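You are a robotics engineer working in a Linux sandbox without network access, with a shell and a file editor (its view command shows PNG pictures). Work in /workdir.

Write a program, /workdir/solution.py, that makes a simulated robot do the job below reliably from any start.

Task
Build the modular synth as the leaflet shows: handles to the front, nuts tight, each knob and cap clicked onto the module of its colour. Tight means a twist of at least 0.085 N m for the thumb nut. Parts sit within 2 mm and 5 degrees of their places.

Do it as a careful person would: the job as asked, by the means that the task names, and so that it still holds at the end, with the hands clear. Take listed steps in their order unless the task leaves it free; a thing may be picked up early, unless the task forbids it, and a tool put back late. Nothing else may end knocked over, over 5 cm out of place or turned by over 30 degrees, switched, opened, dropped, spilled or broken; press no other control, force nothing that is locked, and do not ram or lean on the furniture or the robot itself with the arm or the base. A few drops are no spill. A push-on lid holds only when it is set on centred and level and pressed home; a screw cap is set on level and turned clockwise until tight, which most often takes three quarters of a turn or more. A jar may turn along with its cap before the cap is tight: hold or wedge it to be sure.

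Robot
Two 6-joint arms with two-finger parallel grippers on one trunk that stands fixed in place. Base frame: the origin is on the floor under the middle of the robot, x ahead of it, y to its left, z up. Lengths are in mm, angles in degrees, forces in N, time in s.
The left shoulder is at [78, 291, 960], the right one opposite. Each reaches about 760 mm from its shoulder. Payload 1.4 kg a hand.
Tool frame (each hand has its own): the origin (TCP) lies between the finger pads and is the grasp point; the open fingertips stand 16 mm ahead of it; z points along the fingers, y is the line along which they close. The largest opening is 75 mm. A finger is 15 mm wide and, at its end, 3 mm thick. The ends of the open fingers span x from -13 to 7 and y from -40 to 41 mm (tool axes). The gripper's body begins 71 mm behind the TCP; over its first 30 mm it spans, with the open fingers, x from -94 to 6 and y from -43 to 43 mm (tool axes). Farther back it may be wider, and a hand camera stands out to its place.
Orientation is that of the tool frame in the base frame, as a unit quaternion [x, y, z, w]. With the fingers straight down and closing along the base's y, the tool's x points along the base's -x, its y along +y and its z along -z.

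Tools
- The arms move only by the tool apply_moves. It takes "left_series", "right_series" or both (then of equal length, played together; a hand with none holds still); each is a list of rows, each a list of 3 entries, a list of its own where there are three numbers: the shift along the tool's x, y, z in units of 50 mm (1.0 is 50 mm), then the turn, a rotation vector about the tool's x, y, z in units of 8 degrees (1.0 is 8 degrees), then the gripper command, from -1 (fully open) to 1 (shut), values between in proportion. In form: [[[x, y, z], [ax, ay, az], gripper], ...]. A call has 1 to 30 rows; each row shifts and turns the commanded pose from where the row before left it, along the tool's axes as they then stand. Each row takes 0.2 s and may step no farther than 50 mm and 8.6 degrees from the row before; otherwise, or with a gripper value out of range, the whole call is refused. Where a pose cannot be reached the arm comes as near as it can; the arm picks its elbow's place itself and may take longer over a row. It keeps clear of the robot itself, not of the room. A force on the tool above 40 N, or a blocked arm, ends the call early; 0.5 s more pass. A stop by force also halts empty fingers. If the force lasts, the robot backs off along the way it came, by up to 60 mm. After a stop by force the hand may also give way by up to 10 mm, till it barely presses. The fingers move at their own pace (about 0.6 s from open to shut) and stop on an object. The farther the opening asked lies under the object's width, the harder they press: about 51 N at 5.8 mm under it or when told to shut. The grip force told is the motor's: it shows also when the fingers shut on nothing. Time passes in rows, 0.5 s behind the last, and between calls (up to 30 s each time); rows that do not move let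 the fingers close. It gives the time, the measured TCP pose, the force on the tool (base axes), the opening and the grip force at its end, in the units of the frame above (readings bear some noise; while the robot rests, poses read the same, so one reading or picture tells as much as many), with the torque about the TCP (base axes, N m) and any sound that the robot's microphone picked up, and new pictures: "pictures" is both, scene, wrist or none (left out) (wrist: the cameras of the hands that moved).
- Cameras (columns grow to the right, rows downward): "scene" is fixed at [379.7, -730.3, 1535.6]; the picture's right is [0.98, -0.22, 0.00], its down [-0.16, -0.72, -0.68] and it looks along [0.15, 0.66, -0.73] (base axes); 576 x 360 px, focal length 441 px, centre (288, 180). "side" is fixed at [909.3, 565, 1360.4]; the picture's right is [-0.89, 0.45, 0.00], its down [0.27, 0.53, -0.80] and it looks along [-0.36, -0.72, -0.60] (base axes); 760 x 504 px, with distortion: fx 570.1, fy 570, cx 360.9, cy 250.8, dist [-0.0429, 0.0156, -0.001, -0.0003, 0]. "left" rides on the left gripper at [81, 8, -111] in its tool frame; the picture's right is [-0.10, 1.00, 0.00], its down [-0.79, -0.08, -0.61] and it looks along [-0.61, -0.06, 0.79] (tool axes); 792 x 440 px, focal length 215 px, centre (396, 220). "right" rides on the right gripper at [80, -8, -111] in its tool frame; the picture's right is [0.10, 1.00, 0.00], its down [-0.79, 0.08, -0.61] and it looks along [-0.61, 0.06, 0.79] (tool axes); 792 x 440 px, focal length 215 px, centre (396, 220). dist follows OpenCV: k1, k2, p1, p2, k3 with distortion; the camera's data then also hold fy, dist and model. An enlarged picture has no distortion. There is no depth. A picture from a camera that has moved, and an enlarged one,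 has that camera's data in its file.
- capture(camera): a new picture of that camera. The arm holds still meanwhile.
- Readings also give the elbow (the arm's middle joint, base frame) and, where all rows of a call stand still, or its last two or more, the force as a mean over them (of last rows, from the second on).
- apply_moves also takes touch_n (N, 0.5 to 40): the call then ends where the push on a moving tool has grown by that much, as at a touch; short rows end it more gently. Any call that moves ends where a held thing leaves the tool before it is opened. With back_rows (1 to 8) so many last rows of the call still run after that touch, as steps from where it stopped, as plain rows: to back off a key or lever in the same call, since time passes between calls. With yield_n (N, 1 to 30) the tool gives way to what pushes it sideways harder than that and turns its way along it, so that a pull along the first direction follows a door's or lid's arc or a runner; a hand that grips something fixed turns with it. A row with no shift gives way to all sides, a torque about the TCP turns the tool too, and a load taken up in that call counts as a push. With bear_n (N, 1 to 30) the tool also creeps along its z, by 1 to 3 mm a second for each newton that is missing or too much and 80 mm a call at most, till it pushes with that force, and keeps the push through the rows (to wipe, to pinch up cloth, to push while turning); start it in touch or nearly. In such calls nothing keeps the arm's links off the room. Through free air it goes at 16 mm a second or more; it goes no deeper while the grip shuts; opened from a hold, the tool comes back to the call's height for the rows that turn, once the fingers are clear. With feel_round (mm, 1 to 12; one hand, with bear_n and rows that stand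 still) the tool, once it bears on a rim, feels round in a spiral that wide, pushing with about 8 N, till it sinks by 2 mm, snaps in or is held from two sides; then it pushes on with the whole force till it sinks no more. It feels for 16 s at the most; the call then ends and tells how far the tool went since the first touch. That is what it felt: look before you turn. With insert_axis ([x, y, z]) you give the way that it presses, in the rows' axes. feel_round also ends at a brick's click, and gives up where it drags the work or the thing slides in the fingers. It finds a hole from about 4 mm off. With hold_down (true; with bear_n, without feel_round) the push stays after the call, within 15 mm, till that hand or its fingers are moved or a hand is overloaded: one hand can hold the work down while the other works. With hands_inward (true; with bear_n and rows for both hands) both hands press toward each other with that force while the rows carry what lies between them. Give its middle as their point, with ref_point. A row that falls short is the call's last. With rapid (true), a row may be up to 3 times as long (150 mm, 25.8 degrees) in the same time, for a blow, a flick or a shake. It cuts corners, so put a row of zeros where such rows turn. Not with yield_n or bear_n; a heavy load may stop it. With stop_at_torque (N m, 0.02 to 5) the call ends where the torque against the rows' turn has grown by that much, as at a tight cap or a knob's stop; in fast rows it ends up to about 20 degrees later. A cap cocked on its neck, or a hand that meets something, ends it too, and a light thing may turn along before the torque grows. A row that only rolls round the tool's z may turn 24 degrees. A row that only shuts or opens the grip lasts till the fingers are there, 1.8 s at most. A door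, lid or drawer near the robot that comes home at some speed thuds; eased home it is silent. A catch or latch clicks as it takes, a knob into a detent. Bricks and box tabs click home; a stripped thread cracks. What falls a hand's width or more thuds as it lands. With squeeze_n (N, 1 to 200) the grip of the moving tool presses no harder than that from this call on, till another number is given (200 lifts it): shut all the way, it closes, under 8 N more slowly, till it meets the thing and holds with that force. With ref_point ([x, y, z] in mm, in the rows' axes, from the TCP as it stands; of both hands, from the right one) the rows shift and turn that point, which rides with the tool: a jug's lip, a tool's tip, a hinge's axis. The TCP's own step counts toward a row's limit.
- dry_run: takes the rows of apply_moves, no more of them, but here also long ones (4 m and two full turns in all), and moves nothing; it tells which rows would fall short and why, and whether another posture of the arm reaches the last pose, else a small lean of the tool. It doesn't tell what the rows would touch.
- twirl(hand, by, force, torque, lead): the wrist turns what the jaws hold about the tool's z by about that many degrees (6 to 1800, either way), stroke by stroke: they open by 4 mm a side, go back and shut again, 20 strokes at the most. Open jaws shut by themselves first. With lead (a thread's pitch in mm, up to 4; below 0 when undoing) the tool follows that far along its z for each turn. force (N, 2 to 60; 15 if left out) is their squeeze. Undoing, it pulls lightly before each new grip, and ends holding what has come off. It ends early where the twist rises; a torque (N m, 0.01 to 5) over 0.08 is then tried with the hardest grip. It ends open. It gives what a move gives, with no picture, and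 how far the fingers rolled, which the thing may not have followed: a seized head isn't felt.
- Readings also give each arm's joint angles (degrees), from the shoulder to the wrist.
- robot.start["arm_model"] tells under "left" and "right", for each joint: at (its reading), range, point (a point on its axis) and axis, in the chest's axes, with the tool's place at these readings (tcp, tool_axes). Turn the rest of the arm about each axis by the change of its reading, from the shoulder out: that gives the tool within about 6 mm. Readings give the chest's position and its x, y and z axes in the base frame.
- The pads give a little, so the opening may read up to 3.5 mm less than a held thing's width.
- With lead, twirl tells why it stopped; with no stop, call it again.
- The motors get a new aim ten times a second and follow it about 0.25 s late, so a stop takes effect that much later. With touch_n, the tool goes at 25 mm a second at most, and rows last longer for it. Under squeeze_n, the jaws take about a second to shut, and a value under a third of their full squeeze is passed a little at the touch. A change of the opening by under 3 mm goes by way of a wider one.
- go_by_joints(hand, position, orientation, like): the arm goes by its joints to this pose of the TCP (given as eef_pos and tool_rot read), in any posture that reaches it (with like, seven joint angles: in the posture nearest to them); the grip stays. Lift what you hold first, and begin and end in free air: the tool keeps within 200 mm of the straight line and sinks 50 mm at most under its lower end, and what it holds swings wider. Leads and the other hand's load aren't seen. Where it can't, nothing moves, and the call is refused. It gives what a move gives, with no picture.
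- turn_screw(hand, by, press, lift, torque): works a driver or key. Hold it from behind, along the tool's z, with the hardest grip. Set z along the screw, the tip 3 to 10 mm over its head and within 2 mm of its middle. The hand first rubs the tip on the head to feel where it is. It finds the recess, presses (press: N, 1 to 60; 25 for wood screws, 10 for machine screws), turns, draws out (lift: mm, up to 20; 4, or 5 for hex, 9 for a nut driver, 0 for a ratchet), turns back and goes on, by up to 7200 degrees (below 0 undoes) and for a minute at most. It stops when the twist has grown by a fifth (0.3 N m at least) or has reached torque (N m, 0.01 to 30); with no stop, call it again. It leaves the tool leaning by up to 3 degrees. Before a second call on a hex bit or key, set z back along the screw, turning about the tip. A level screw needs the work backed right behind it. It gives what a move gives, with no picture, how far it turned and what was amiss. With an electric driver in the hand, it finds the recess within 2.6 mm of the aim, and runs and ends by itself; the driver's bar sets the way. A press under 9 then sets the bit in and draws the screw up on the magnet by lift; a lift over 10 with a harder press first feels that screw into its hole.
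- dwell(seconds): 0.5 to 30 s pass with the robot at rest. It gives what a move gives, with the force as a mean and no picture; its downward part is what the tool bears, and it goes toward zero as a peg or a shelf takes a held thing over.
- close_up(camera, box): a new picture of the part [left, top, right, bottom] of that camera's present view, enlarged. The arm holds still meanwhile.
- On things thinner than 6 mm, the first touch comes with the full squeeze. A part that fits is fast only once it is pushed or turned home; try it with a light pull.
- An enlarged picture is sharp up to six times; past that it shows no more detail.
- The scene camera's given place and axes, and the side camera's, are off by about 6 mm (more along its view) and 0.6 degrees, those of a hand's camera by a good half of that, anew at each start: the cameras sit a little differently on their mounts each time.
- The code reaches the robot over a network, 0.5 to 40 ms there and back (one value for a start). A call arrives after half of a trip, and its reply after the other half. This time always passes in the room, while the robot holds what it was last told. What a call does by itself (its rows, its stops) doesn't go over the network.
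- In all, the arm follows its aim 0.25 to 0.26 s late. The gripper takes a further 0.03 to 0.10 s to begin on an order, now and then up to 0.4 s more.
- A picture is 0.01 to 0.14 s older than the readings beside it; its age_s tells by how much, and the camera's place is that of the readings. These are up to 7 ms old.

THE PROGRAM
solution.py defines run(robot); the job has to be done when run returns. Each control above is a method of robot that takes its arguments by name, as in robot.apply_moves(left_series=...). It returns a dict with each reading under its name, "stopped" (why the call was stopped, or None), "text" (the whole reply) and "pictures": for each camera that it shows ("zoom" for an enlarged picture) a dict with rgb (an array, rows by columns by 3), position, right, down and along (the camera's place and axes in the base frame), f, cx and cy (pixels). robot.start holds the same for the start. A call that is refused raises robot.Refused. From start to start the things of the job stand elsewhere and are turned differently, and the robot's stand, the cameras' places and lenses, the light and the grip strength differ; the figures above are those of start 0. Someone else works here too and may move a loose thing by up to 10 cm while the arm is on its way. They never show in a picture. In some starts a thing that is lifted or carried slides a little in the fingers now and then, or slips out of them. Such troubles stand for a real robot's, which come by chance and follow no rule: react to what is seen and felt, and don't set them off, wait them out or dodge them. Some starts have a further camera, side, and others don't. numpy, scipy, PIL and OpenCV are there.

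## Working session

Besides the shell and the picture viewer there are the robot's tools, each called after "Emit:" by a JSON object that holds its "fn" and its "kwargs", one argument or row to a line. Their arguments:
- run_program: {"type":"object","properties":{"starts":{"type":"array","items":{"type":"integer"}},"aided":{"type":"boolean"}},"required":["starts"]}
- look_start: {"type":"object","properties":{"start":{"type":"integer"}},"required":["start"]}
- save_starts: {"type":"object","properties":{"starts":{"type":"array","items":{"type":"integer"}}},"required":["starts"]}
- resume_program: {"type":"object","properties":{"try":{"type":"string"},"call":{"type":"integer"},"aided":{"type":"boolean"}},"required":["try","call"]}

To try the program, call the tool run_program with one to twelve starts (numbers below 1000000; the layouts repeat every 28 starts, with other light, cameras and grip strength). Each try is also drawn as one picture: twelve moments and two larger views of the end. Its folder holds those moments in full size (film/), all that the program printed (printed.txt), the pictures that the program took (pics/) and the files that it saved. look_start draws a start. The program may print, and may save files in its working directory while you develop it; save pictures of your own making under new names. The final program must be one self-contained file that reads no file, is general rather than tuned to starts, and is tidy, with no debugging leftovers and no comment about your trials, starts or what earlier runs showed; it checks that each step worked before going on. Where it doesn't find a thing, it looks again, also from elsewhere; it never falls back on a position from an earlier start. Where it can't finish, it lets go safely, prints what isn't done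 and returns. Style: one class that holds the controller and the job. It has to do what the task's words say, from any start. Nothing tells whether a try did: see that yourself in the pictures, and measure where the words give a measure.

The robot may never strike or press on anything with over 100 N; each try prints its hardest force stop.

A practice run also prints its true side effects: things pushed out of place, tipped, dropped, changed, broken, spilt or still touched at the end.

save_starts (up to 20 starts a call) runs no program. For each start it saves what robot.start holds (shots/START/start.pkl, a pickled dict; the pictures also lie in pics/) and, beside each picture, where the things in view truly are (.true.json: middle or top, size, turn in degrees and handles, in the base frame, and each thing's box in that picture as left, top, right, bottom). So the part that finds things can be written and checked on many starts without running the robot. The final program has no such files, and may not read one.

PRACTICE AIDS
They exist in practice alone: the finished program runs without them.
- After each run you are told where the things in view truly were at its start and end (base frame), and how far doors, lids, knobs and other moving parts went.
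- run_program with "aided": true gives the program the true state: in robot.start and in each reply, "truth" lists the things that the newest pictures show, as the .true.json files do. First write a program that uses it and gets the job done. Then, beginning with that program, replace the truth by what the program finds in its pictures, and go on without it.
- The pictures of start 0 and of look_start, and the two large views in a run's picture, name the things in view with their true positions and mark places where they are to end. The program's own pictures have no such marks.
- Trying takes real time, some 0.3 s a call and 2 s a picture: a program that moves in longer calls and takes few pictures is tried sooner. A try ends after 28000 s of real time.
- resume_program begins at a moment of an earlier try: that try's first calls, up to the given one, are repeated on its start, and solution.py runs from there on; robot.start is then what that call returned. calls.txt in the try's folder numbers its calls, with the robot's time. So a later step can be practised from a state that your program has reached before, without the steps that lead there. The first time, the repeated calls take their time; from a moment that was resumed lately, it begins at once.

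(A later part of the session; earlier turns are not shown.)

```bash
cd /workdir && cat src/g_core.py
```

```text
# ---------------------------------------------------------------- the job

# Tool poses of the left arm as x, y, z, heading and lean; the right arm mirrors them.
PARKED = (230, 360, 1000, 0, 15)
LOOKOUTS = [(450, 190, 975, -10, 15), (420, 230, 950, -60, 5), (460, 200, 940, 45, 15),
            (500, 350, 920, 10, 25), (350, 250, 930, 0, 10), (450, 70, 910, -30, 20)]

SLIDE = np.array([1, 1, 0, 0, 0, 0.6])  # how a thing on the table may move unseen
SLIP = np.array([1, 1, 1, 1.5, 1.5, 1])  # and one in the fingers or on its seat
ANYWHERE = np.array([100, 100, 0.2, 0.1, 0.1, 50])
TIGHT = 0.085 + 0.09  # N m: a tight nut's twist, and the wrist's friction that the reading holds besides
REGRIP = 5.0  # the cost of setting a part down on its way, on the scale of strain()


def insist(condition, trouble):
    if not condition:
        raise RuntimeError(trouble)


class SynthBuilder:
    """The controller and the job. A step that goes wrong raises RuntimeError and is then tried anew."""

    def __init__(self, robot):
        self.robot, self.reading, self.heard = robot, robot.start, ""
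        self.nodes, self.spread = [], np.zeros((0, 0))
        self.table = self.add("table", None, level(z=robot.start["chest position"][2] - 220), [0, 0, 30, 0, 0, 0])
        self.arms = [self.new_arm(hand) for hand in SIDE]
        self.kit = [self.add(name, None, np.eye(4), ANYWHERE) for name in ["case", *(step[0] for step in LEAFLET)]]
        self.case = self.kit[0]
        self.steps = [Record(name=name, host=self.named(host)[0], seat=seat, part=None, done=False)
                      for name, host, seat in LEAFLET]
        self.seen_free = np.zeros((len(LAYERS), *TRUNK.shape), bool)
        self.bare, self.clutter, self.lane = TRUNK < 0, 0 * TRUNK, TRUNK < 0
        self.chance = np.random.default_rng(0)

    # ------------------------------------------------------------ what is where
    # Arms, cameras and things form a tree of poses, and one Kalman filter holds the doubt about them all.
    # A thing's parent is the table, a tool or what it is mounted on; one that isn't found has none.

    def add(self, name, parent, local, doubt):
        kind = KINDS.get(name)
        node = Record(slot=slice(len(self.spread), len(self.spread) + 6), name=name, kind=kind, shape=kind and kind.shape)
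        self.spread = np.pad(self.spread, (0, 6))
        self.nodes.append(node)
        self.attach(node, parent, local, doubt)
        return node

    def attach(self, node, parent, local, doubt):
        node.parent, node.local = parent, local
        self.spread[node.slot] = self.spread[:, node.slot] = 0
        self.loosen(node, doubt)

    def hand_over(self, thing, parent, doubt):
        self.attach(thing, parent, inv(self.where(parent)) @ self.where(thing), doubt)

    def loosen(self, node, doubt):
        """Adds doubt, given along and about the parent's axes; how a round thing is spun doesn't matter."""
        axes = both(node.local[:3, :3].T)
        axes[5] *= not (node.kind and node.kind.round)
        self.spread[node.slot, node.slot] += axes * np.square(doubt) @ axes.T

    def new_arm(self, hand):
        picture = self.reading["pictures"][hand]
        axes = Rotation.from_matrix(np.c_[picture["right"], picture["down"], picture["along"]]).as_matrix()
        arm = Record(hand=hand, side=SIDE[hand], lens=view_of(picture), opening=75.0, held=None, parked=False)
        arm.foot = frame(self.reading["chest position"] + ARM_FOOT * [1, arm.side, 1])
        arm.aim = arm.angles = joints_of(inv(arm.foot) @ self.read_pose(arm))
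        arm.base = self.add("base", None, arm.foot, [12, 12, 12, 0.5, 0.8, 0.5])
        arm.joints = self.add("joints", arm.base, np.eye(4), [0.6, 0.6, 0.6, 2.5, 2.5, 2])
        arm.joints.offsets, arm.joints.arm = np.zeros(6), arm
        arm.tool = self.add("tool", arm.joints, np.eye(4), WOBBLE)
        arm.camera = self.add("camera", arm.tool, inv(self.read_pose(arm)) @ frame(picture["position"], axes),
                              [3, 3, 4, 0.35, 0.35, 0.35])
        return arm

    def read_pose(self, arm):
        axes = Rotation.from_quat(self.reading[arm.hand + "_tool_rot"]).as_matrix()
        return frame(self.reading[arm.hand + "_eef_pos"], axes)

    def named(self, name):
        return [thing for thing in self.kit if thing.name == name]

    def known(self, but=None):
        return [thing for thing in self.kit if thing.parent and thing is not but]

    def where(self, node):
        local = links_of(node.arm.angles + node.offsets)[2] if node.name == "joints" else node.local
        return self.where(node.parent) @ local if node.parent else local

    def slopes(self, node, place):
        """How each unknown nudges a place that rides on the node."""
        slopes = np.zeros((6, len(self.spread)))
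        while node:
            if node.name == "joints":
                base = self.where(node.parent)
                points, axes, _ = links_of(node.arm.angles + node.offsets)
                slopes[:, node.slot] = turning(carry(base, points), axes @ base[:3, :3].T, place)
            else:
                pose = self.where(node)
                slopes[:, node.slot] = np.c_[both(pose[:3, :3])[:, :3], turning(pose[:3, 3], pose[:3, :3].T, place)]
            node = node.parent
        return slopes

    def correct(self, steps):
        for node in self.nodes:
            step = steps[node.slot]
            if node.name == "joints":
                node.offsets = node.offsets + step
            else:
                node.local = node.local @ frame(step[:3], rot(step[3:]))

    def seen_from(self, arm, thing):
        return inv(self.where(arm.camera)) @ self.where(thing)

    def expect(self, arm, thing):
        """The thing's pose in the camera's frame, how the unknowns change it, and its covariance."""
        guess, place = self.seen_from(arm, thing), self.where(thing)[:3, 3]
        slopes = both(self.where(arm.camera)[:3, :3].T) @ (self.slopes(thing, place) - self.slopes(arm.camera, place))
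        length, breadth, _ = np.maximum(np.ptp(thing.shape.corners, axis=0), 30)
        errors = np.c_[both(guess[:3, :3]) * [0.08, 0.08, 0.15, 25 / breadth, 25 / length, 15 / max(length, breadth)],
                       np.r_[0.002 * guess[:3, 3], 0, 0, 0]]  # by which a picture may mislead
        return guess, slopes, slopes @ self.spread @ slopes.T + errors @ errors.T

    def believe(self, arm, thing, fit):
        """Corrects all poses so that the camera sees the thing as it was fitted."""
        guess, slopes, spread = self.expect(arm, thing)
        gain = self.spread @ slopes.T @ inv(spread)
        noise = (np.eye(6) - slopes @ gain) @ gap(fit.pose, guess)
        for _ in range(3):
            surprise = gap(fit.pose, self.seen_from(arm, thing)) - noise
            self.correct(gain @ np.linalg.pinv(slopes @ gain, 0.02) @ surprise)
        self.spread -= gain @ (spread - inv(fit.trust)) @ gain.T
        self.spread = (self.spread + self.spread.T) / 2

    # ------------------------------------------------------------ measuring

    def close_up(self, arm, points, margin):
        """A close-up that frames points of the camera's frame, with a margin in mm."""
        points = (points[:, None] + margin * np.array([[1, 1, 0], [-1, -1, 0]])).reshape(-1, 3)
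        places = np.clip(pixels(arm.lens, points), 0, arm.lens.size)
        half = arm.lens.size / 2 / np.clip((arm.lens.size / (np.ptp(places, axis=0) + 1)).min(), 1.01, 6)
        middle = np.clip((places.min(0) + places.max(0)) / 2, half, arm.lens.size - half)
        reply = self.robot.close_up(camera=arm.hand, box=np.r_[middle - half, middle + half].tolist())
        self.heard += str(reply.get("heard", ""))
        return view_of(reply["pictures"]["zoom"])

    def views_of(self, arm, thing, pose, margin):
        """A close-up of the whole thing at a pose in the camera's frame, and of its halves if that is coarse."""
        points = outline(arm.lens, thing.shape, pose, self.blockers(arm, thing)).points
        if len(points) < 8:
            points = thing.shape.points
        views = [self.close_up(arm, carry(pose, points), margin)]
        if views[0].f < 2.5 * arm.lens.f and margin < 12:
            length = points[:, np.ptp(points, axis=0).argmax()]
            half = length > (length.min() + length.max()) / 2
            views += [self.close_up(arm, carry(pose, part), 3) for part in (points[half], points[~half])]
        return views

    def hand_blockers(self, arm, margin):
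        tool, half = self.seen_from(arm, arm.tool), self.width(arm) / 2
        return [(PALM, tool, margin)] + [(FINGERS[side], tool @ level(y=side * half), margin) for side in FINGERS]

    def blockers(self, arm, thing):
        """What may hide parts of a thing from an arm's camera."""
        place = self.where(thing)[:3, 3]
        others = [(other.shape, self.seen_from(arm, other), -0.3) for other in self.known(but=thing)
                  if norm(self.where(other)[:3, 3] - place) < 60 + other.shape.size + thing.shape.size]
        return others if thing is arm.tool else self.hand_blockers(arm, 0.8) + others

    def match(self, arm, thing, views=None, most=(60, 30)):
        """Fits the thing's outline to pictures, near where it is expected; most limits the shift and the turn."""
        guess, _, spread = self.expect(arm, thing)
        reach = min(2 + 3 * np.sqrt(np.diag(spread)[:2].max()), most[0])
        turn = min(2 * np.sqrt(guess[:3, 2] @ spread[3:, 3:] @ guess[:3, 2]), most[1]) * (thing.shape.size > 10)
        stride = 200 / max(thing.shape.size, 15)
        yaws = stride * np.arange(-round(turn / stride), round(turn / stride) + 1)
        blockers = self.blockers(arm, thing)
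        shown = views or self.views_of(arm, thing, guess, reach + 1)
        fit = locate(shown, thing.shape, guess, inv(spread), reach, yaws, blockers)
        if reach > 11 and not views and fit.share > 0.3 and shown[0].f < 5 * arm.lens.f:
            shown = self.views_of(arm, thing, fit.pose, 6)
            fit = refine(shown, thing.shape, fit.pose, guess, inv(spread), blockers, (8, 5, 3, 1.5, 1))
        step = gap(fit.pose, guess)
        fit.good = fit.share > 0.55 and fit.seen > 30 and step @ inv(spread) @ step < 6 ** 2
        return fit

    def measure(self, arm, thing, views=None):
        fit = self.match(arm, thing, views)
        if fit.good:
            self.believe(arm, thing, fit)
        return fit.good

    def follow(self, arm, thing):
        """Measures a thing that may have moved a little since it was last seen."""
        for doubt in (0.4, 2, 6):
            if thing.parent is arm.tool:
                self.loosen(thing, doubt * SLIP)
            else:
                self.loosen(thing if thing.parent is self.table else self.case, doubt * SLIDE)
                self.loosen(arm.tool, min(doubt / 2, 2) * WOBBLE)
            if self.measure(arm, thing):
                return True
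        return False

    def track(self, arm, *things):
        for thing in things:
            insist(self.follow(arm, thing), f"the {thing.name} is not seen where it was expected")

    def find_fingers(self, arm):
        """Learns where the camera sits on the hand, from the fingers at three openings."""
        found = 0
        for opening in (70, 40, 14):
            self.jaws(arm, opening)
            arm.tool.shape = shape_of(finger_solids(self.width(arm)), 0.6)
            view = self.close_up(arm, carry(self.seen_from(arm, arm.tool), [[0, 0, -5]]), 6)
            found += self.measure(arm, arm.tool, [view])
        return found > 0

    # ------------------------------------------------------------ moving

    def take(self, reply):
        """Follows the readings; the farther an arm has moved, the less is known of its wobble."""
        self.reading = reply
        self.heard += str(reply.get("heard", ""))
        for arm in self.arms:
            angles = joints_of(inv(arm.foot) @ self.read_pose(arm))
            angles = np.clip(arm.angles, angles - PLAY, angles + PLAY)
            kept = 0.85 * np.exp(-norm(angles - arm.angles) / 40)
            arm.angles, arm.tool.local = angles, nudged(np.eye(4), kept * gap(arm.tool.local, np.eye(4)))
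            self.spread[arm.tool.slot] *= kept
            self.spread[:, arm.tool.slot] *= kept
            self.loosen(arm.tool, WOBBLE * np.sqrt(1 - kept ** 2))

    def width(self, arm):
        return self.reading[arm.hand + "_grip_width"]

    def push(self, arm):
        return self.reading[arm.hand + "_contact_force"][2]

    def angles_for(self, arm, poses):
        return joints_of(inv(self.where(arm.base)) @ poses) - arm.joints.offsets

    def pose_at(self, arm, angles):
        return self.where(arm.base) @ links_of(angles + arm.joints.offsets)[2]

    def send(self, arm, aims, rest=0, **options):
        """Plays rows that take the motors through aims, given as joint angles, and then rows of rest."""
        path = [arm.aim]
        for aim in aims:
            step = gap(links_of(aim)[2], links_of(path[-1])[2])
            path += list(np.linspace(path[-1], aim, int(max(norm(step[:3]) / 45, norm(step[3:]) / 8.2)) + 2)[1:])
        path += path[-1:] * rest
        for first in range(0, len(path) - 1, 30):
            part = path[first:first + 31]
            steps = [inv(links_of(a)[2]) @ links_of(b)[2] for a, b in zip(part, part[1:])]
            rows = [[(step[:3, 3] / 50).tolist(), (turn_of(step) / 8).tolist(), 1 - arm.opening / 37.5] for step in steps]
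            self.take(self.robot.apply_moves(**{arm.hand + "_series": rows}, **options))
            arm.aim = arm.angles if self.reading["stopped"] else part[-1]
            insist(not self.reading["stopped"], f"the {arm.hand} arm was stopped: {self.reading['stopped']}")

    def move(self, arm, route, pace, rest=1, lead=1.0):
        """Takes the tool along a route at so many mm a row; each joint's aim leads it by its dead band."""
        stops = [self.where(arm.tool), *route]
        poses = np.array([pose for a, b in zip(stops, stops[1:]) for pose in between(a, b, pace)])
        path = np.clip(self.angles_for(arm, poses @ inv(arm.tool.local)), LOWEST_JOINTS - 3, HIGHEST_JOINTS + 3)
        ahead, aims = np.clip(arm.aim - arm.angles, -DEAD_BAND, DEAD_BAND), []
        for angles, step in zip(path, np.diff([arm.angles, *path], axis=0)):
            ahead = ahead + lead * np.minimum(abs(step) / (0.6 * DEAD_BAND), 1) * (np.sign(step) * DEAD_BAND - ahead)
            aims.append(angles + ahead)
        self.send(arm, aims, rest)
        if self.push(arm) < TOUCH:  # the motors' true aims drift, but in free air they lie within the dead bands
            likely = np.clip(arm.aim, arm.angles - DEAD_BAND, arm.angles + DEAD_BAND)
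            arm.aim = arm.aim + 0.4 * np.clip(likely - arm.aim, -1, 1)

    def jaws(self, arm, opening, squeeze=200):
        arm.opening = min(opening, 75)
        self.send(arm, [], rest=1, squeeze_n=squeeze)

    def rise(self, arm, height, pace=5):
        self.move(arm, [up(self.where(arm.tool), height)], pace)

    def travel(self, arm, goal):
        """Takes the tool up, across and down to a goal, with the other arm out of the way."""
        for other in self.arms:
            if other is not arm:
                self.park(other)
        arm.parked = False
        self.cross(arm, goal)

    def cross(self, arm, goal):
        ends = self.where(arm.tool), goal
        terrain = grown(np.maximum(self.terrain(but=arm.held), self.clutter), 12)
        cloud = hand_cloud(max(arm.opening, self.width(arm)))
        if arm.held:
            cloud = np.vstack([cloud, carry(arm.held.local, arm.held.kind.cloud)])
        for height in self.table.local[2, 3] + np.arange(50, 250, 15):
            first, last = (np.clip(self.angles_for(arm, up(end, max(0, height - end[2, 3]))), LOWEST_JOINTS, HIGHEST_JOINTS)
                           for end in ends)
            count = 2 * int(norm((last - first) * [1, 1, 1, 0.5, 0.5, 0.5]) / 3.5) + 3
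            path = np.array([self.pose_at(arm, angles) for angles in np.linspace(first, last, count)])
            if headroom(terrain, path, cloud).min() > 12:
                break
        self.move(arm, [path[0], *path[::2], path[-1], goal], pace=35)

    def station(self, arm, x, y, z, heading, lean):
        return tool_at((x, y * arm.side, z), heading * arm.side, lean)

    def park(self, arm):
        if not arm.parked:
            self.cross(arm, self.station(arm, *PARKED))
            arm.parked = True
```

```bash
cd /workdir && cat src/h_survey.py src/i_plan.py
```

```text
    # ------------------------------------------------------------ finding the things

    def survey(self):
        """Finds the loose things anew, from as many lookouts as that takes, and charts the free room."""
        for thing in self.known(but=self.case):
            if thing.parent is self.table:
                thing.parent = None
        self.seen_free[:] = False
        for first in range(0, len(LOOKOUTS), 2):
            for arm in sorted(self.arms, key=lambda arm: arm.parked):
                for lookout in LOOKOUTS[first:first + 2]:
                    arm.opening = 3
                    self.travel(arm, self.station(arm, *lookout))
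                    self.look_around(arm)
            if len(self.known()) == len(self.kit):
                break
        self.chart_room()

    def look_around(self, arm):
        view = view_of(self.robot.capture(camera=arm.hand)["pictures"][arm.hand])
        rays = np.dstack([(np.dstack(np.meshgrid(*map(np.arange, view.size))) - view.centre) / view.f,
                          np.ones(view.size[::-1])])
        view.open = unblocked(400 * rays.reshape(-1, 3), self.hand_blockers(arm, 2)).reshape(rays.shape[:2])
        shades, seen = self.from_above(arm, view, 0)
        red, green, blue = np.moveaxis(shades, -1, 0)
        wood = np.median(shades[seen & (abs(GRID[..., 0] - 520) < 110) & (red > green + 0.1) & (green > blue + 0.1)], 0)

        for thing in sorted(self.known(), key=lambda thing: norm(self.seen_from(arm, thing)[:3, 3])):
            if not thing.kind.small and self.in_sight(arm, thing):
                self.loosen(thing, SLIDE * (thing is self.case))
                self.measure(arm, thing)
        for name, kind in KINDS.items():
            if not kind.small and not self.named(name)[0].parent:
                shades, seen = self.from_above(arm, view, kind.face[2])
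                for pose in patches_in(seen & tinted(shades - wood, kind.tint), *kind.face[:2]):
                    if self.recognise_large(arm, self.named(name)[0], pose):
                        break

        for layer, height in enumerate(LAYERS):
            shades, seen = self.from_above(arm, view, height)
            self.seen_free[layer] |= seen & tinted(shades - wood, "wood")
        shades, seen = self.from_above(arm, view, 9)
        halo = disc(30) - np.pad(disc(22), 4)
        on_wood = cv2.filter2D((seen & tinted(shades - wood, "wood")).astype(np.float32), -1, halo / halo.sum()) > 0.5
        near = norm(GRID[..., :2] - self.where(arm.camera)[:2, 3], axis=2) < 330
        for spot in spots_in(shades - wood, seen & on_wood & near):
            if not chart_at(grown(self.covered(), 4), spot):
                self.recognise_small(arm, spot)

    def from_above(self, arm, view, height):
        """The logarithms of the colours in which a view shows the cells at a height, and which cells it shows."""
        points = carry(inv(self.where(arm.camera)) @ up(self.where(self.table), height), GRID)
        places = pixels(view, points)
        seen = in_view(view, points) & (sample(view.open.astype(np.float32), places) > 0.99)
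        return np.log(sample(view.rgb, places).astype(np.float32) + 12), seen

    def in_sight(self, arm, thing):
        points = carry(self.seen_from(arm, thing), thing.kind.cloud)
        shown = in_view(arm.lens, points) & unblocked(points, self.hand_blockers(arm, 2))
        return shown.mean() > 0.8 and norm(points.mean(0)) < 560

    def covered(self, but=None):
        return self.terrain(but) > self.table.local[2, 3] + 1.2

    def recognise_large(self, arm, thing, pose):
        """Checks a close-up for the thing at about this pose, either way round."""
        fits = []
        for turn in (0, 180)[:3 - len(thing.kind.spins)]:
            self.attach(thing, self.table, pose @ level(yaw=turn), ANYWHERE)
            if self.in_sight(arm, thing):
                fits.append((thing.local, self.match(arm, thing, most=(14, 4))))
        thing.parent = None
        if not fits or max(fit.share * fit.good for _, fit in fits) < 0.7:
            return False
        fits.sort(key=lambda pair: -pair[1].share)
        if thing is self.case:
            fits = [pair for pair in fits if self.faces_front(arm, pair[1].pose)]
        elif len(fits) > 1 and fits[0][1].share < fits[1][1].share + 0.08:
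            return False
        if fits and fits[0][1].good:
            self.attach(thing, self.table, fits[0][0], ANYWHERE)
            self.believe(arm, thing, fits[0][1])
        return thing.parent is not None

    def faces_front(self, arm, pose):
        """Whether the lettering of the case, which only its front wall has, bears out a pose in the camera's frame."""
        blockers = self.hand_blockers(arm, 2) + [(thing.shape, self.seen_from(arm, thing), 2) for thing in self.known()]
        for turn in (0, 180):
            wall = pose @ level(yaw=turn)
            points = carry(wall, LETTERING)
            steep = wall[:3, 0] @ points[0] / norm(points[0]) < 0.25
            if not steep and (in_view(arm.lens, points) & unblocked(points, blockers)).all():
                view = self.close_up(arm, points, 4)
                dark, bright = np.percentile(sample(view.smooth, pixels(view, points)[None]).mean(-1), [15, 90])
                return (bright + 12 > 1.5 * (dark + 12)) == (turn == 0)
        return False

    def recognise_small(self, arm, spot):
        """Checks a close-up of a spot for each small part that is still missing."""
        missing = {thing.name: thing for thing in self.kit if thing.kind.small and not thing.parent}
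        if not missing:
            return
        table = self.seen_from(arm, self.table) @ frame(spot)
        view = self.close_up(arm, carry(table, [9 * UP]), 25)
        shades = np.log(view.smooth + 12)
        shades -= np.median(sample(shades, pixels(view, carry(table, np.c_[ring(0, 0, 32, 90), np.zeros(90)]))[None]), 1)
        fits = []
        for thing in missing.values():
            self.attach(thing, self.table, frame(spot), ANYWHERE)
            if self.tint_share(view, shades, thing, table) > 0.15:
                fit = self.match(arm, thing, [view], most=(9, 90))
                if fit.good and fit.share > 0.72 and self.tint_share(view, shades, thing, fit.pose) > 0.45:
                    fits.append((thing, fit))
            thing.parent = None
        if fits:
            thing, fit = max(fits, key=lambda pair: pair[1].share)
            pose = self.where(arm.camera) @ fit.pose
            if not chart_at(grown(self.covered(), 4), pose[:3, 3]):
                self.attach(thing, self.table, level(*pose[:2, 3], 0, yaw_of(pose)), ANYWHERE)
                self.believe(arm, thing, fit)

    def tint_share(self, view, shades, thing, pose):
        """How much of the rim of a small part's top, at a pose in the camera's frame, has its tint."""
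        length, breadth, height = thing.kind.face
        rim = np.c_[ring(0, 0, 0.42) * [length, breadth], np.full(32, height)]
        return tinted(sample(shades, pixels(view, carry(pose, rim))[None]), thing.kind.tint).mean()

    def chart_room(self):
        """Charts the bare table, and how high what else stands on it may be."""
        bare = ~without_specks(~(self.seen_free[0] | grown(self.covered() & (TRUNK == 0), 8)), 2)
        _, labels, sizes, _ = cv2.connectedComponentsWithStats(without_specks(bare, 6).astype(np.uint8))
        self.bare = labels == 1 + sizes[1:, cv2.CC_STAT_AREA].argmax()
        self.top = footprint(GRID[self.bare])
        heights = np.append(LAYERS, 220)[np.cumprod(~self.seen_free, 0).sum(0)]
        behind_edge = np.maximum.accumulate(~grown(~self.top, 20), 0)
        self.clutter = (self.table.local[2, 3] + without_specks(heights * (behind_edge & ~bare), 4)).astype(np.float32)

    # ------------------------------------------------------------ planning

    def terrain(self, but=None):
        """The heights of the table, of the known things on it and of the robot's trunk."""
        heights = TRUNK + np.float32(self.table.local[2, 3])
        for thing in self.known(but):
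            for solid in moved(thing.shape.solids, self.where(thing)):
                cells = footprint(solid.corners)
                heights[cells] = np.maximum(heights[cells], solid.corners[:, 2].max())
        return heights

    def strain(self, arm, tools):
        """How badly tool poses suit fine work: a stretched arm and a leaning hand steer poorly."""
        strain = ((np.degrees(np.arccos(np.clip(-tools[..., 2, 2], -1, 1))) - 11) / 12) ** 2
        for height in (45, 0):
            angles = self.angles_for(arm, up(tools.reshape(-1, 4, 4), height)).reshape(*strain.shape, 6)
            strain = np.where(((angles > LOWEST_JOINTS + 2) & (angles < HIGHEST_JOINTS - 2)).all(-1), strain, np.inf)
        return strain + (np.maximum(60 - angles[..., 2], 0) / 9) ** 2 + (angles[..., 5] / 130) ** 2

    def crowding(self, tools, strain, width, terrain):
        """Adds to the strain of tool poses for what the open hand comes close to."""
        cloud, reached = hand_cloud(width + SPARE), np.isfinite(strain)
        tips = cloud[cloud[:, 2] > -50]
        roomy = grown(np.maximum(terrain, self.clutter), 6)
        close = np.minimum(headroom(roomy, tools[reached], tips), headroom(roomy, tools[reached], cloud[cloud[:, 2] <= -50]) - 12)
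        costs = strain.copy()
        costs[reached] += np.where(headroom(terrain, tools[reached], cloud) < -1.5, np.inf, np.clip(-close / 5, 0, 12))
        return costs

    def grip_costs(self, thing, poses, care, terrain=None):
        """The cost of holding a thing at poses, by pose, spin of the thing, arm and grip."""
        tools = poses[:, None, None] @ thing.kind.spins[:, None] @ np.array([grip.pose for grip in thing.kind.grips])
        widths = np.array([grip.width for grip in thing.kind.grips])
        costs = [care * self.strain(arm, tools) for arm in self.arms]
        if terrain is not None:
            for cost, width in product(costs, set(widths)):
                cost[..., widths == width] = self.crowding(tools[:, :, widths == width], cost[..., widths == width], width, terrain)
        return np.stack(costs, 2)

    def free_rests(self, thing, taken):
        """Poses at which a thing could stand on the bare table, clear of the cells that are taken."""
        free = self.bare & ~grown(~self.top, 12) & ~taken
        room = CELL * cv2.distanceTransform(free.astype(np.uint8), cv2.DIST_L2, 5)
        places = GRID[::6, ::6][((room > 18) & (GRID[..., 0] < 650) & (abs(GRID[..., 1]) < 520))[::6, ::6]]
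        turns = [level(yaw=yaw) for yaw in range(0, 360 // len(thing.kind.spins), 15)]
        rests = np.tile(turns, (len(places), 1, 1))
        rests[:, :3, 3] = np.repeat(places, len(turns), 0) + self.table.local[:3, 3]
        rests = rests[chart_at(room, carry(rests, thing.kind.cloud[thing.kind.cloud[:, 2] < 1])).min(1) > 10]
        return self.chance.permutation(rests)[:40000 // len(thing.kind.grips) // len(thing.kind.spins)]

    def plan(self, thing, seat, regrip=REGRIP, direct=True):
        """The next leg of the cheapest way to a seat: its cost, arm and grip, and a rest if it ends on the table."""
        terrain = self.terrain(but=thing)
        taking = self.grip_costs(thing, self.where(thing)[None], 0.3, terrain)[0]
        fitting = self.grip_costs(thing, seat[None], 1.0, terrain if direct else None)[0].min(0)
        costs, rests = (taking + fitting + (0 if direct else np.inf))[None], [None]
        if costs.min() > regrip + 1:
            poses = self.free_rests(thing, self.lane | self.covered(but=thing))
            terrain = np.maximum(terrain, self.lane * np.float32(self.table.local[2, 3] + RAIL_TOP))
            resting, onward = self.grip_costs(thing, poses, 0.3, terrain).min(1), fitting
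            for _ in range(3):
                by_rest = resting + regrip + (resting + onward).min((1, 2), keepdims=True)
                onward = np.minimum(fitting, by_rest.min(0, initial=np.inf))
            costs, rests = np.concatenate([costs, taking + by_rest[:, None]]), [None, *poses]
        rest, spin, arm, grip = np.unravel_index(costs.argmin(), costs.shape)
        grip = thing.kind.grips[grip]
        return Record(cost=costs.min(), thing=thing, arm=self.arms[arm], rest=rests[rest],
                      grip=Record(pose=thing.kind.spins[spin] @ grip.pose, width=grip.width))

    def best_of(self, arm, poses):
        """Of poses for the held thing, in any of its spins, the one that suits the arm best, if any does."""
        poses = (poses[:, None] @ arm.held.kind.spins).reshape(-1, 4, 4)
        tools = poses @ inv(arm.held.local)
        costs = self.crowding(tools, self.strain(arm, tools), self.width(arm) - 8, self.terrain(but=arm.held))
        insist(np.isfinite(costs).any(), f"the {arm.held.name} can't be brought to its place as it is held")
        return poses[costs.argmin()]

    def lane_to(self, place):
        corners = np.vstack([carry(pose, self.case.shape.corners) for pose in (self.where(self.case), place)])
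        return grown(footprint(corners), 8)

    def standing_in(self, cells):
        return [thing for thing in self.known(but=self.case) if thing.parent is self.table
                and cells[footprint(carry(self.where(thing), thing.shape.corners))].any()]

    def seat_in_case(self, step):
        return step.seat if step.host is self.case else self.step_for(step.host).seat @ step.seat

    def step_for(self, thing):
        return next(step for step in self.steps if step.name == thing.name)

    def plan_case(self):
        """Where the case is best worked on, for as little clearing as can be, and how to slide it there."""
        now = self.where(self.case)
        places = np.array([frame((x, y, now[2, 3]), now[:3, :3]) for x in range(390, 600, 8) for y in range(-200, 201, 20)])
        footing = ~grown(~self.top, 8) & ~without_specks(self.top & ~self.bare, 10)
        places = np.array([now, *places[chart_at(footing, carry(places, self.case.kind.cloud)).all(1)]])
        costs = np.zeros(len(places))
        for step in self.steps:
            if not step.done:
                fitting = self.grip_costs(self.named(step.name)[0], places @ self.seat_in_case(step), 1.0).min((1, 3))
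                costs += np.minimum(fitting, fitting.min(1, keepdims=True) + REGRIP).mean(1).clip(0, 100)
        plans = [Record(cost=costs[0] - REGRIP, place=now, arm=None)]
        for index in 1 + np.argsort(costs[1:])[:40]:
            sliding = self.grip_costs(self.case, np.array([now, places[index]]), 0.3).sum(0)[0]
            arm, grip = np.unravel_index(sliding.argmin(), sliding.shape)
            clearing = sum(REGRIP * (1 if thing.kind.small else 2) for thing in self.standing_in(self.lane_to(places[index])))
            plans.append(Record(cost=costs[index] + sliding.min() + clearing, place=places[index], arm=self.arms[arm],
                                grip=self.case.kind.grips[grip]))
        return min(plans, key=lambda plan: plan.cost)

    def plan_strokes(self, nut):
        """The arm and the run of grips, each one spin further clockwise, with which to turn a nut."""
        costs = self.grip_costs(nut, self.where(nut)[None], 1.0, self.terrain(but=nut))[0]
        worst = np.maximum.accumulate([np.roll(costs, -k, 0) for k in range(11)])[2:]
        worst += 40 / np.arange(2, 11).reshape(-1, 1, 1, 1)
        insist(np.isfinite(worst).any(), "no hand can turn the nut where it is")
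        length, first, arm, grip = np.unravel_index(worst.argmin(), worst.shape)
        return self.arms[arm], np.roll(nut.kind.spins, -first, 0)[:length + 3] @ nut.kind.grips[grip].pose
```

```bash
cd /workdir && cat src/j_hands.py src/k_job.py src/debug.py
```

```text
    # ------------------------------------------------------------ handling

    def hover(self, arm, thing, tool, height, within):
        """Steers by sight to a height over a tool pose that is given in a thing's frame."""
        for count in range(4):
            self.move(arm, [up(self.where(thing) @ tool, height)], pace=6, lead=0.7 if count else 1)
            self.track(arm, thing)
            if norm(gap(self.where(thing) @ tool, self.where(arm.tool))[:2]) < within:
                return

    def lower(self, arm, goal, height):
        """Steps down from a height over a goal till something bears the tool; tells the height that it got to."""
        while True:
            self.move(arm, [up(goal, height)], pace=2, rest=0)
            reached = self.where(arm.tool)[2, 3] - goal[2, 3]
            if self.push(arm) > TOUCH + 2 * (reached > 1.5) or height < -7:
                return reached
            height -= 1.5 if self.push(arm) > TOUCH - 1 else 3

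    def press(self, arm, force):
        self.send(arm, np.linspace(arm.aim, arm.angles + force * lead_to_press(arm.angles), 4)[1:], rest=1)

    def straddle(self, arm, thing, grip):
        """Brings the open fingers round a thing."""
        arm.opening = grip.width + SPARE
        self.travel(arm, up(self.where(thing) @ grip.pose, 42))
        self.loosen(thing if thing.parent is self.table else self.case, 1.5 * SLIDE)
        self.track(arm, thing)
        self.hover(arm, thing, grip.pose, 17, within=2.5)
        self.hover(arm, thing, grip.pose, 1, within=1.8)

    def grasp(self, arm, thing, grip):
        self.straddle(arm, thing, grip)
        self.jaws(arm, 0)
        insist(-4 < self.width(arm) - grip.width < 3, f"the fingers didn't close on the {thing.name}")
        self.hand_over(thing, arm.tool, [0.7, 2, 0.7, 1, 1, 2])

    def pick(self, plan):
        self.grasp(plan.arm, plan.thing, plan.grip)
        plan.arm.held = plan.thing
        self.rise(plan.arm, 14)
        self.track(plan.arm, plan.thing)

    def let_go(self, arm, height=28):
        """Eases off, opens and lifts the hand clear."""
        self.send(arm, [arm.angles])
        arm.held = None
        self.jaws(arm, self.width(arm) + 7)
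        self.rise(arm, height - 10, pace=4)
        arm.opening = min(arm.opening + 20, 75)
        self.rise(arm, 10)

    def leave_on_table(self, arm, thing):
        pose = self.where(thing)
        self.attach(thing, self.table, level(*pose[:2, 3], 0, yaw_of(pose)), [2, 2, 0.2, 0.1, 0.1, 2])
        self.let_go(arm)

    def set_down(self, arm, rests):
        """Stands the held thing on the table, at the best of some rests."""
        thing = arm.held
        rest = self.best_of(arm, rests)
        self.travel(arm, up(rest @ inv(thing.local), 25))
        height = 4 if self.follow(arm, thing) else 20
        self.move(arm, [up(rest @ inv(thing.local), height + 4)], pace=6, rest=0)
        self.lower(arm, rest @ inv(thing.local), height - 3)
        self.leave_on_table(arm, thing)

    def shift(self, plan):
        self.pick(plan)
        self.set_down(plan.arm, plan.rest[None])
        self.track(plan.arm, plan.thing)

    def fetch(self, step):
        """Gets a part for a step into a hand that can fit it, by way of the table if need be; tells the arm."""
        seat = self.where(step.host) @ step.seat
        parts = [part for part in self.named(step.name) if part.parent and all(part is not s.part for s in self.steps)]
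        insist(parts, f"no {step.name} is found")
        for count in range(6):
            plan = min((self.plan(part, seat, REGRIP * 1.5 ** count) for part in parts), key=lambda plan: plan.cost)
            insist(np.isfinite(plan.cost), f"no hand can bring the {step.name} to its seat")
            if plan.rest is None:
                self.pick(plan)
                return plan.arm
            self.shift(plan)
        raise RuntimeError(f"no good grip on the {step.name} is found")

    def misfit(self, part, step):
        """How far a part is beside its seat, and how far above it, at its worst end."""
        pose = inv(self.where(step.host) @ step.seat) @ self.where(part)
        pose = min(pose @ part.kind.spins, key=lambda pose: abs(yaw_of(pose)))
        ends = np.outer([-0.45, 0.45], np.diag(part.kind.face)[np.argmax(part.kind.face)]) * (not part.kind.round)
        offsets = carry(pose, ends) - ends
        return np.array([norm(offsets[:, :2], axis=1).max(), offsets[:, 2].max()])

    def on_seat(self, part, step):
        """Whether a part has gone onto its pins, stud or shaft, though perhaps not all the way."""
        beside, above = self.misfit(part, step)
        return beside < 2.2 and above < (6.1 if part.kind.small else 3.2)

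    def insert(self, arm, step):
        """Lowers the held part onto its seat. Where it lands on a rim, it is lifted and aimed anew."""
        part, host, entry = arm.held, step.host, arm.held.kind.entry
        seat = inv(self.where(host)) @ self.best_of(arm, (self.where(host) @ step.seat)[None])
        self.travel(arm, up(self.where(host) @ seat @ inv(part.local), 32 if part.kind.small else 48))
        self.loosen(self.case, SLIDE)
        self.track(arm, host, part)
        bias = np.zeros(3)
        for count in range(10):
            if not part.kind.small:
                self.hover(arm, host, seat @ inv(part.local), entry + 24, within=2.5)
            self.hover(arm, host, seat @ inv(part.local), entry + 5, within=1.0)
            self.track(arm, part)
            goal = frame(bias) @ self.where(host) @ seat @ inv(part.local)
            self.lower(arm, goal, entry - 1)
            self.track(arm, host, part)
            if self.on_seat(part, step):
                step.part, arm.held = part, None
                return self.hand_over(part, host, SLIP)
            miss = gap(self.where(part), self.where(host) @ seat)[:2]
            bias[:2] = np.clip(0.7 * bias[:2] - 0.5 * miss + self.chance.normal(0, 0.08 * count, 2), -2, 2)
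            self.move(arm, [up(goal, entry + 14)], pace=3)
        raise RuntimeError(f"the {part.name} doesn't go onto its seat")

    def click(self, arm):
        """Presses a knob or a cap, harder and harder, till it snaps home."""
        for force in (8, 12, 17, 23, 30):
            if "snap" not in self.heard:
                self.press(arm, force)

    def start_thread(self, arm, nut):
        """Turns a nut that has just been set on its stud as far as the arm can follow."""
        place = self.where(nut)
        tools = up(place, -1.5) @ nut.kind.spins[1:9] @ inv(place) @ self.where(arm.tool)
        costs = self.crowding(tools, self.strain(arm, tools), 7, self.terrain(but=nut))
        count = np.cumprod(costs < 25).sum()
        if count:
            self.move(arm, tools[:count], pace=10)

    def stroke(self, arm, tools, squeeze):
        """Turns a nut through tool poses and goes back open. The fingers slip on a tight nut; tells the twist."""
        self.jaws(arm, 0, squeeze)
        self.move(arm, tools[1:], pace=10, rest=3)
        twist = self.reading[arm.hand + "_torque"][2]
        self.jaws(arm, 26)
        self.move(arm, tools[-2::-1], pace=10)
        return twist

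    def tighten(self, nut):
        arm, grips = self.plan_strokes(nut)
        self.straddle(arm, nut, Record(pose=grips[0], width=nut.kind.face[0]))
        twists, squeeze = [0, 0], 26
        for _ in range(12 * len(nut.kind.spins) // (len(grips) - 1)):
            twists.append(self.stroke(arm, self.where(nut) @ grips, squeeze))
            self.loosen(nut, [0, 0, 0.5, 0, 0, 0])
            self.track(arm, nut)
            if min(twists[-3:]) > 0.7 * TIGHT:
                if np.mean(twists[-3:]) > TIGHT:
                    self.rise(arm, 28)
                    return arm
                squeeze = min(squeeze + 6, 50)
        raise RuntimeError("the nut doesn't get tight")

    # ------------------------------------------------------------ the steps

    def get_ready(self):
        for arm in self.arms:
            for lookout in LOOKOUTS:
                self.travel(arm, self.station(arm, *lookout))
                if self.find_fingers(arm):
                    break
        self.survey()

    def stow(self, thing, place):
        """Moves a thing out of the lane, to where it will be handy once the case stands at its place."""
        seat = min((place @ self.seat_in_case(step) for step in self.steps if step.name == thing.name),
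                   key=lambda seat: norm(seat[:3, 3] - self.where(thing)[:3, 3]))
        plan = self.plan(thing, seat, direct=False)
        insist(np.isfinite(plan.cost), f"there is no room for the {thing.name}")
        self.shift(plan)

    def place_case(self):
        """Slides the case to where the hands can work on it, after clearing its way."""
        insist(self.case.parent, "the case is not found")
        plan = self.plan_case()
        if plan.arm:
            self.lane = self.lane_to(plan.place)
            for thing in sorted(self.standing_in(self.lane), key=lambda thing: -thing.shape.size):
                self.stow(thing, plan.place)
            self.grasp(plan.arm, self.case, plan.grip)
            self.track(plan.arm, self.case)
            way = (plan.place - self.where(self.case))[:2, 3]
            self.move(plan.arm, [level(*way, 0.5) @ self.where(plan.arm.tool)], pace=6)
            self.follow(plan.arm, self.case)
            self.leave_on_table(plan.arm, self.case)
            self.lane = TRUNK < 0
            self.track(plan.arm, self.case)

    def mount(self, step):
        """Puts a part on its seat, makes it fast there and checks that it sits right."""
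        if not step.part:
            arm = self.fetch(step)
            self.heard = ""
            self.insert(arm, step)
            if step.name == "nut":
                self.start_thread(arm, step.part)
            elif step.part.kind.small:
                self.click(arm)
            self.let_go(arm)
            self.inspect(arm, step)
        if step.name == "nut":
            self.inspect(self.tighten(step.part), step)
        insist(self.misfit(step.part, step)[1] < (2 if step.part.kind.small else 3.2), f"the {step.name} is not home")
        step.done = True

    def inspect(self, arm, step):
        part, step.part = step.part, None
        self.track(arm, step.host)
        for doubt in (0.5, 4):
            self.loosen(part, doubt * SLIP)
            if self.measure(arm, part):
                break
        else:
            part.parent = None
        insist(part.parent and self.on_seat(part, step), f"the {part.name} is not on its seat")
        step.part = part

    def empty_hands(self):
        for arm in self.arms:
            if arm.held and self.width(arm) > 5:
                self.rise(arm, 15)
                self.set_down(arm, self.free_rests(arm.held, self.covered(but=arm.held)))
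            elif self.case.parent is arm.tool:
                self.leave_on_table(arm, self.case)
            elif not arm.parked:
                if arm.held:
                    arm.held.parent = None
                self.let_go(arm)

    def recover(self):
        self.lane = TRUNK < 0
        self.empty_hands()
        self.survey()

    def attempt(self, action, *arguments):
        """Does a step; after a setback it takes stock and tries again. Tells whether the step is done."""
        for _ in range(6):
            try:
                action(*arguments)
                return True
            except RuntimeError as trouble:
                print(f"Setback: {trouble}.")
                self.recover()
        return False

    def build(self):
        self.get_ready()
        if any(step.done for step in self.steps) or self.attempt(self.place_case):
            for step in self.steps:
                if not step.done and not self.attempt(self.mount, step):
                    break
        for arm in self.arms:
            self.park(arm)
        left = [step.name for step in self.steps if not step.done]
        print("Not done: " + ", ".join(left) if left else "The synth is built.")

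# ================= DEV ONLY
import pickle, traceback, time, os
np.set_printoptions(precision=2,suppress=True,linewidth=220)
_OUT=open('o.txt','w'); _LOGF=open('log.pkl','wb'); _N=[0]; _B=[None]; _T0=time.time(); _CALLS=[]; _NC=[0]
def say(*a):
    print(f"{_B[0].reading['clock']:.0f}" if _B[0] else '',*a,file=_OUT); _OUT.flush()
def p6(T): return np.r_[T[:3,3],turn_of(T)].round(1)
def hl(T): return f"{T[:3,3].round()} h{np.degrees(np.arctan2(-T[0,1],T[1,1])):.0f} l{-np.degrees(np.arcsin(np.clip(T[2,0],-1,1))):.0f}"
def _pack(v):
    return dict(png=cv2.imencode('.jpg',v.rgb,[cv2.IMWRITE_JPEG_QUALITY,92,cv2.IMWRITE_JPEG_SAMPLING_FACTOR,cv2.IMWRITE_JPEG_SAMPLING_FACTOR_444])[1],f=v.f,centre=v.centre)
def _log(**e):
    pickle.dump(e,_LOGF);_LOGF.flush();_N[0]+=1
def _wrap(name,before=None,after=None):
    if not hasattr(SynthBuilder,name): return
    f=getattr(SynthBuilder,name)
    def g(self,*a,**k):
        _B[0]=self
        if before: before(self,*a,**k)
        r=f(self,*a,**k)
        if after: after(self,r,*a,**k)
        return r
    setattr(SynthBuilder,name,g)
def _match(self,fit,arm,thing,*a,**k):
    guess,_,S=self.expect(arm,thing);cam=self.where(arm.camera);st=gap(fit.pose,guess)
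    say(f'  #{_N[0]}',arm.hand[0],thing.name,'' if fit.good else 'BAD',f'sh {fit.share:.2f} n {fit.seen:.0f} sur {np.sqrt(st@inv(S)@st):.1f}','d',gap(cam@fit.pose,cam@guess).round(1))
    views=[m[0] for m in fit.marks] or [_V[0]]
    _log(t=self.reading['clock'],hand=arm.hand,name=thing.name,views=[_pack(v) for v in views],marks=[(i,pixels(m[0],carry(fit.pose,m[1].points)).astype(np.float32),m[3]) for i,m in enumerate(fit.marks)],pose=fit.pose,guess=guess,S=S,cam=cam,tool=self.where(arm.tool),width=self.width(arm),share=fit.share,good=fit.good,held=arm.held is thing,angles=arm.angles,aim=arm.aim,
        others=[(o.name,self.where(o)) for o in self.known(thing)],table=self.table.local[2,3])
_wrap('match',after=_match)
_V=[None]
_wrap('close_up',after=lambda s,r,*a,**k:_V.__setitem__(0,r))
def _fa(s,arm,view,height):
    if not hasattr(view,'logged'):
        view.logged=1;say(f'  #{_N[0]} wide',arm.hand)
        _log(hand=arm.hand,name='wide',views=[{**_pack(view),'png':cv2.imencode('.png',view.rgb)[1]}],marks=[],share=0,cam=s.where(arm.camera),table=s.table.local[2,3],open=np.packbits(view.open))
_wrap('from_above',_fa)
def _take(s,r,reply):
    if reply.get('stopped'): say('STOPPED',reply['stopped'])
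    if reply.get('heard'): say('HEARD',reply['heard'])
_wrap('take',after=_take)
def _send(s,r,arm,*a,**k):
    h=arm.hand;R=s.reading
    _CALLS.append(dict(t=R['clock'],hand=h,aim=arm.aim.copy(),q=arm.angles.copy(),w=np.r_[R[h+'_contact_force'],R[h+'_torque']],width=R[h+'_grip_width'],tool=s.where(arm.tool)))
_wrap('send',after=_send)
def state(b,arm,tag=''):
    r=b.reading;h=arm.hand
    say(tag,h[0],hl(b.where(arm.tool)),'F',r[h+'_contact_force'],'Tz',r[h+'_torque'][2],'w',r[h+'_grip_width'],'elb',arm.angles[2].round())
def pic(b,arm,points,tag,margin=10):
    v=b.close_up(arm,carry(inv(b.where(arm.camera)),points),margin);say(f'  #{_N[0]} pic',tag)
    _log(hand=arm.hand,name=tag,views=[_pack(v)],marks=[],share=0)
def chart(b):
    z=b.table.local[2,3];im=np.dstack([np.clip(b.clutter-z,0,100)*2+55*(b.clutter>z+1),b.bare*90+b.lane*50,np.clip(b.terrain()-z,0,70)*2+100*b.covered()]).astype(np.uint8)[::-1,::-1]
    say(f'  #{_N[0]} chart');_log(hand='',name='chart',views=[dict(png=cv2.imencode('.png',im)[1])],marks=[],share=0)
def checkpoint(b,*a,**k):
    pickle.dump({k:v for k,v in b.__dict__.items() if k!='robot'},open(f'ck{_NC[0]}.pkl','wb'));say('CHECKPOINT call',_NC[0],f'real {time.time()-_T0:.0f}')
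def _survey(b,r,*a,**k):
    chart(b);say('SURVEY',[(t.name,*b.where(t)[:2,3].round().astype(int).tolist(),round(yaw_of(b.where(t)))) for t in b.known() if t.parent is b.table],'MISSING',[t.name for t in b.kit if not t.parent],'z',b.table.local[2,3].round(1))
_wrap('survey',after=_survey)
_wrap('faces_front',after=lambda s,r,*a:say('  front',r))
_wrap('recognise_small',lambda s,arm,spot,*a:say('  spot',spot))
_wrap('plan',after=lambda s,r,t,*a,**k:say('PLAN',t.name,s.where(t)[:2,3].round(),f'{r.cost:.1f}',r.arm.hand,hl(s.where(t)@r.grip.pose),'rest',None if r.rest is None else p6(r.rest)))
_wrap('plan_case',after=lambda s,r,*a:say('PLAN CASE',f'{r.cost:.1f}',p6(s.where(s.case)),'->',p6(r.place),r.arm and (r.arm.hand,hl(r.grip.pose))))
_wrap('plan_strokes',after=lambda s,r,n:say('STROKES',r[0].hand,len(r[1]),hl(s.where(n)@r[1][0])))
_wrap('grasp',after=lambda s,r,arm,t,g:(state(s,arm,'grasped '+t.name),say('   in hand',gap(inv(t.local),g.pose).round(1))))
_wrap('lower',after=lambda s,r,arm,at,*a,**k:state(s,arm,f'lowered {r:.1f} {gap(s.where(arm.tool),at)[:2].round(1)}'))
_wrap('stroke',after=lambda s,r,arm,*a,**k:state(s,arm,f'stroke {r}'))
_wrap('press',after=lambda s,r,arm,*a,**k:state(s,arm,f'press {a}'))
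_wrap('misfit',after=lambda s,r,*a,**k:say('   misfit',r.round(1)))
_wrap('mount',lambda s,step:(checkpoint(s),say('=== MOUNT',step.name,step.seat[:2,3])))
_wrap('place_case',lambda s:(checkpoint(s),say('=== CASE')))
_wrap('recover',lambda s,*a:say('!!! SETBACK',traceback.format_exc().strip().split('\n')[-1]))
class _Robot:
    def __init__(s,r): s.r=r
    def __getattr__(s,n):
        v=getattr(s.r,n)
        if n in('start','Refused'): return v
        def f(*a,**k):
            _NC[0]+=1;return v(*a,**k)
        return f
def run(robot):
    try:
        if 'RESUME' in globals():
            import base64,zlib
            b=SynthBuilder.__new__(SynthBuilder);b.__dict__.update(pickle.loads(zlib.decompress(base64.b64decode(RESUME))));b.robot=_Robot(robot);_NC[0]=RESUME_CALL
            for t in b.kit: t.kind=KINDS[t.name];t.shape=t.kind.shape
            b.get_ready=lambda:None
        else: b=SynthBuilder(_Robot(robot))
        _B[0]=b
        experiment(b) if 'experiment' in globals() else b.build()
    except Exception:
        say(traceback.format_exc()); print(traceback.format_exc()[-600:])
    finally:
        say('END calls',_NC[0],f'real {time.time()-_T0:.0f}');pickle.dump(_CALLS,open('calls.pkl','wb'))
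```

```bash
cd /workdir && cat dev.py lv.py rep.py tmp/y1.py; ls runs | tail -20; nproc; free -g
```

```text
import pickle,sys,glob,json,time,os
sys.path.insert(0,'/workdir')
from lv import sheet,label,getlog,rundir
if os.path.exists('/workdir/tmp/a.png'): os.remove('/workdir/tmp/a.png')
open('/workdir/tmp/all.py','w').write(''.join(open(f).read() for f in sorted(glob.glob('/workdir/src/[a-w]_*.py'))))
exec(compile(open('/workdir/tmp/all.py').read(),'/workdir/tmp/all.py','exec'))
np.set_printoptions(precision=2,suppress=True,linewidth=200)
def draw(view,fit,im=None,k=1):
    if im is None: im=cv2.resize(view.rgb,None,fx=k,fy=k,interpolation=cv2.INTER_CUBIC)
    for v,line,off,hit in fit.marks:
        if v is not view: continue
        P=(pixels(view,carry(fit.pose,line.points))+.5)*k-.5
        for p,h in zip(P,hit): cv2.circle(im,tuple(int(round(a*16)) for a in p),12,(0,255,0) if h else (255,0,255),-1,cv2.LINE_AA,4)
    return im
def unpack(v):
    return view_of(dict(rgb=cv2.imdecode(v['png'],1),f=v['f'],cx=v['centre'][0]+.5,cy=v['centre'][1]+.5))
def blockers_of(e):
    B=inv(e['cam']);T=B@e['tool']
    return [(PALM,T,.8)]+[(FINGERS[s],T@level(y=s*e['width']/2),.8) for s in (1,-1)]+[(KINDS[n].shape,B@P,-.3) for n,P in e['others']]
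def ck(run,n=None):
    fs=sorted(glob.glob(rundir(run)+'/ck*.pkl'),key=lambda f:int(f.split('ck')[-1][:-4]))
    b=SynthBuilder.__new__(SynthBuilder);b.__dict__.update(pickle.load(open(fs[0] if n is None else rundir(run)+f'/ck{n}.pkl','rb')))
    for t in b.kit: t.kind=KINDS[t.name];t.shape=t.kind.shape
    return b
def p6(T): return np.r_[T[:3,3],turn_of(T)].round(1)
def hl(T): return f"{T[:3,3].round()} h{np.degrees(np.arctan2(-T[0,1],T[1,1])):.0f} l{-np.degrees(np.arcsin(np.clip(T[2,0],-1,1))):.0f}"
def truth_of(s):
    seen={}
    for f in glob.glob(f'/workdir/shots/{s}/**/*.true.json',recursive=True):
        for t in json.load(open(f))['things']: seen[(t['name'],tuple(t['centre']))]=t
    return list(seen.values())
import sys,pickle,cv2,numpy as np,glob
def sheet(ims,cols,scale,out='/workdir/tmp/a.png'):
    ims=[cv2.resize(i,None,fx=scale,fy=scale,interpolation=cv2.INTER_AREA if scale<1 else cv2.INTER_CUBIC) for i in ims]
    h=max(i.shape[0] for i in ims);w=max(i.shape[1] for i in ims)
    M=np.zeros((h*((len(ims)+cols-1)//cols),w*cols,3),np.uint8)
    for k,i in enumerate(ims): M[k//cols*h:k//cols*h+i.shape[0],k%cols*w:k%cols*w+i.shape[1]]=i
    cv2.imwrite(out,M[...,::-1])
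def label(im,t,s=0.8):
    im=np.ascontiguousarray(im).copy();cv2.putText(im,t,(5,25),0,s,(0,0,0),5);cv2.putText(im,t,(5,25),0,s,(255,255,0),2);return im
def rundir(d):
    if '_' in d and 'start' not in d: return glob.glob('/workdir/runs/*'+d.replace('_','_start'))[0]
    return glob.glob(f'/workdir/runs/{d}*')[0]
def getlog(d):
    f=open(rundir(d)+'/log.pkl','rb');L=[]
    while True:
        try: L.append(pickle.load(f))
        except Exception: return L[0] if isinstance(L[0],list) else L
if __name__=='__main__':
    # lv.py run cols scale idx[.view][r] ...
    L=getlog(sys.argv[1]);ims=[]
    for a in sys.argv[4:] or map(str,range(len(L))):
        raw=a.endswith('r');a=a.rstrip('r').split('.');e=L[int(a[0])]
        for k,v in enumerate(e['views']):
            if len(a)>1 and int(a[1])!=k: continue
            im=cv2.imdecode(v['png'],1)
            for j,P,hit in e['marks']:
                if j==k and not raw:
                    for p,h in zip(P,hit): cv2.circle(im,tuple(int(round(c*16)) for c in p),14,(0,255,0) if h else (255,0,255),-1,cv2.LINE_AA,4)
            ims.append(label(im,f"{a[0]}.{k} {e['hand']} {e['name']} {e['share']:.2f}"))
    sheet(ims,int(sys.argv[2]),float(sys.argv[3]))
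import glob
def rep(a,b,n=1):
    hit=[f for f in glob.glob('/workdir/src/*.py') if a in open(f).read()]
    assert len(hit)==1,(hit,a)
    s=open(hit[0]).read();assert s.count(a)==n,(s.count(a),a)
    open(hit[0],'w').write(s.replace(a,b))
def method(name,new):
    import re
    for f in glob.glob('/workdir/src/[a-w]_*.py'):
        s=open(f).read();m=re.search(r'^( *)def '+name+r'\(.*\n(?:\1 .*\n|\n(?=\1 ))*',s,re.M)
        if m: open(f,'w').write(s[:m.start()]+(new.strip('\n')+'\n' if new else '')+s[m.end()+(not new):]);return
    assert 0,name
def experiment(b):
    for arm in b.arms:
        b.travel(arm,b.station(arm,*LOOKOUTS[0]));say(b.find_fingers(arm))
    b.survey();checkpoint(b)
    b.plan_case()
010_start2
011_start2
012_start2
013_start2
014_start2
015_start2
016_start2
017_start2
018_start1
018_start11
018_start12
018_start31
018_start4
018_start6
019_start1
019_start11
019_start5
020_start0
020_start2
020_start3
2
               total        used        free      shared  buff/cache   available
Mem:               3           0           3           0           0           3
Swap:              0           0           0
```

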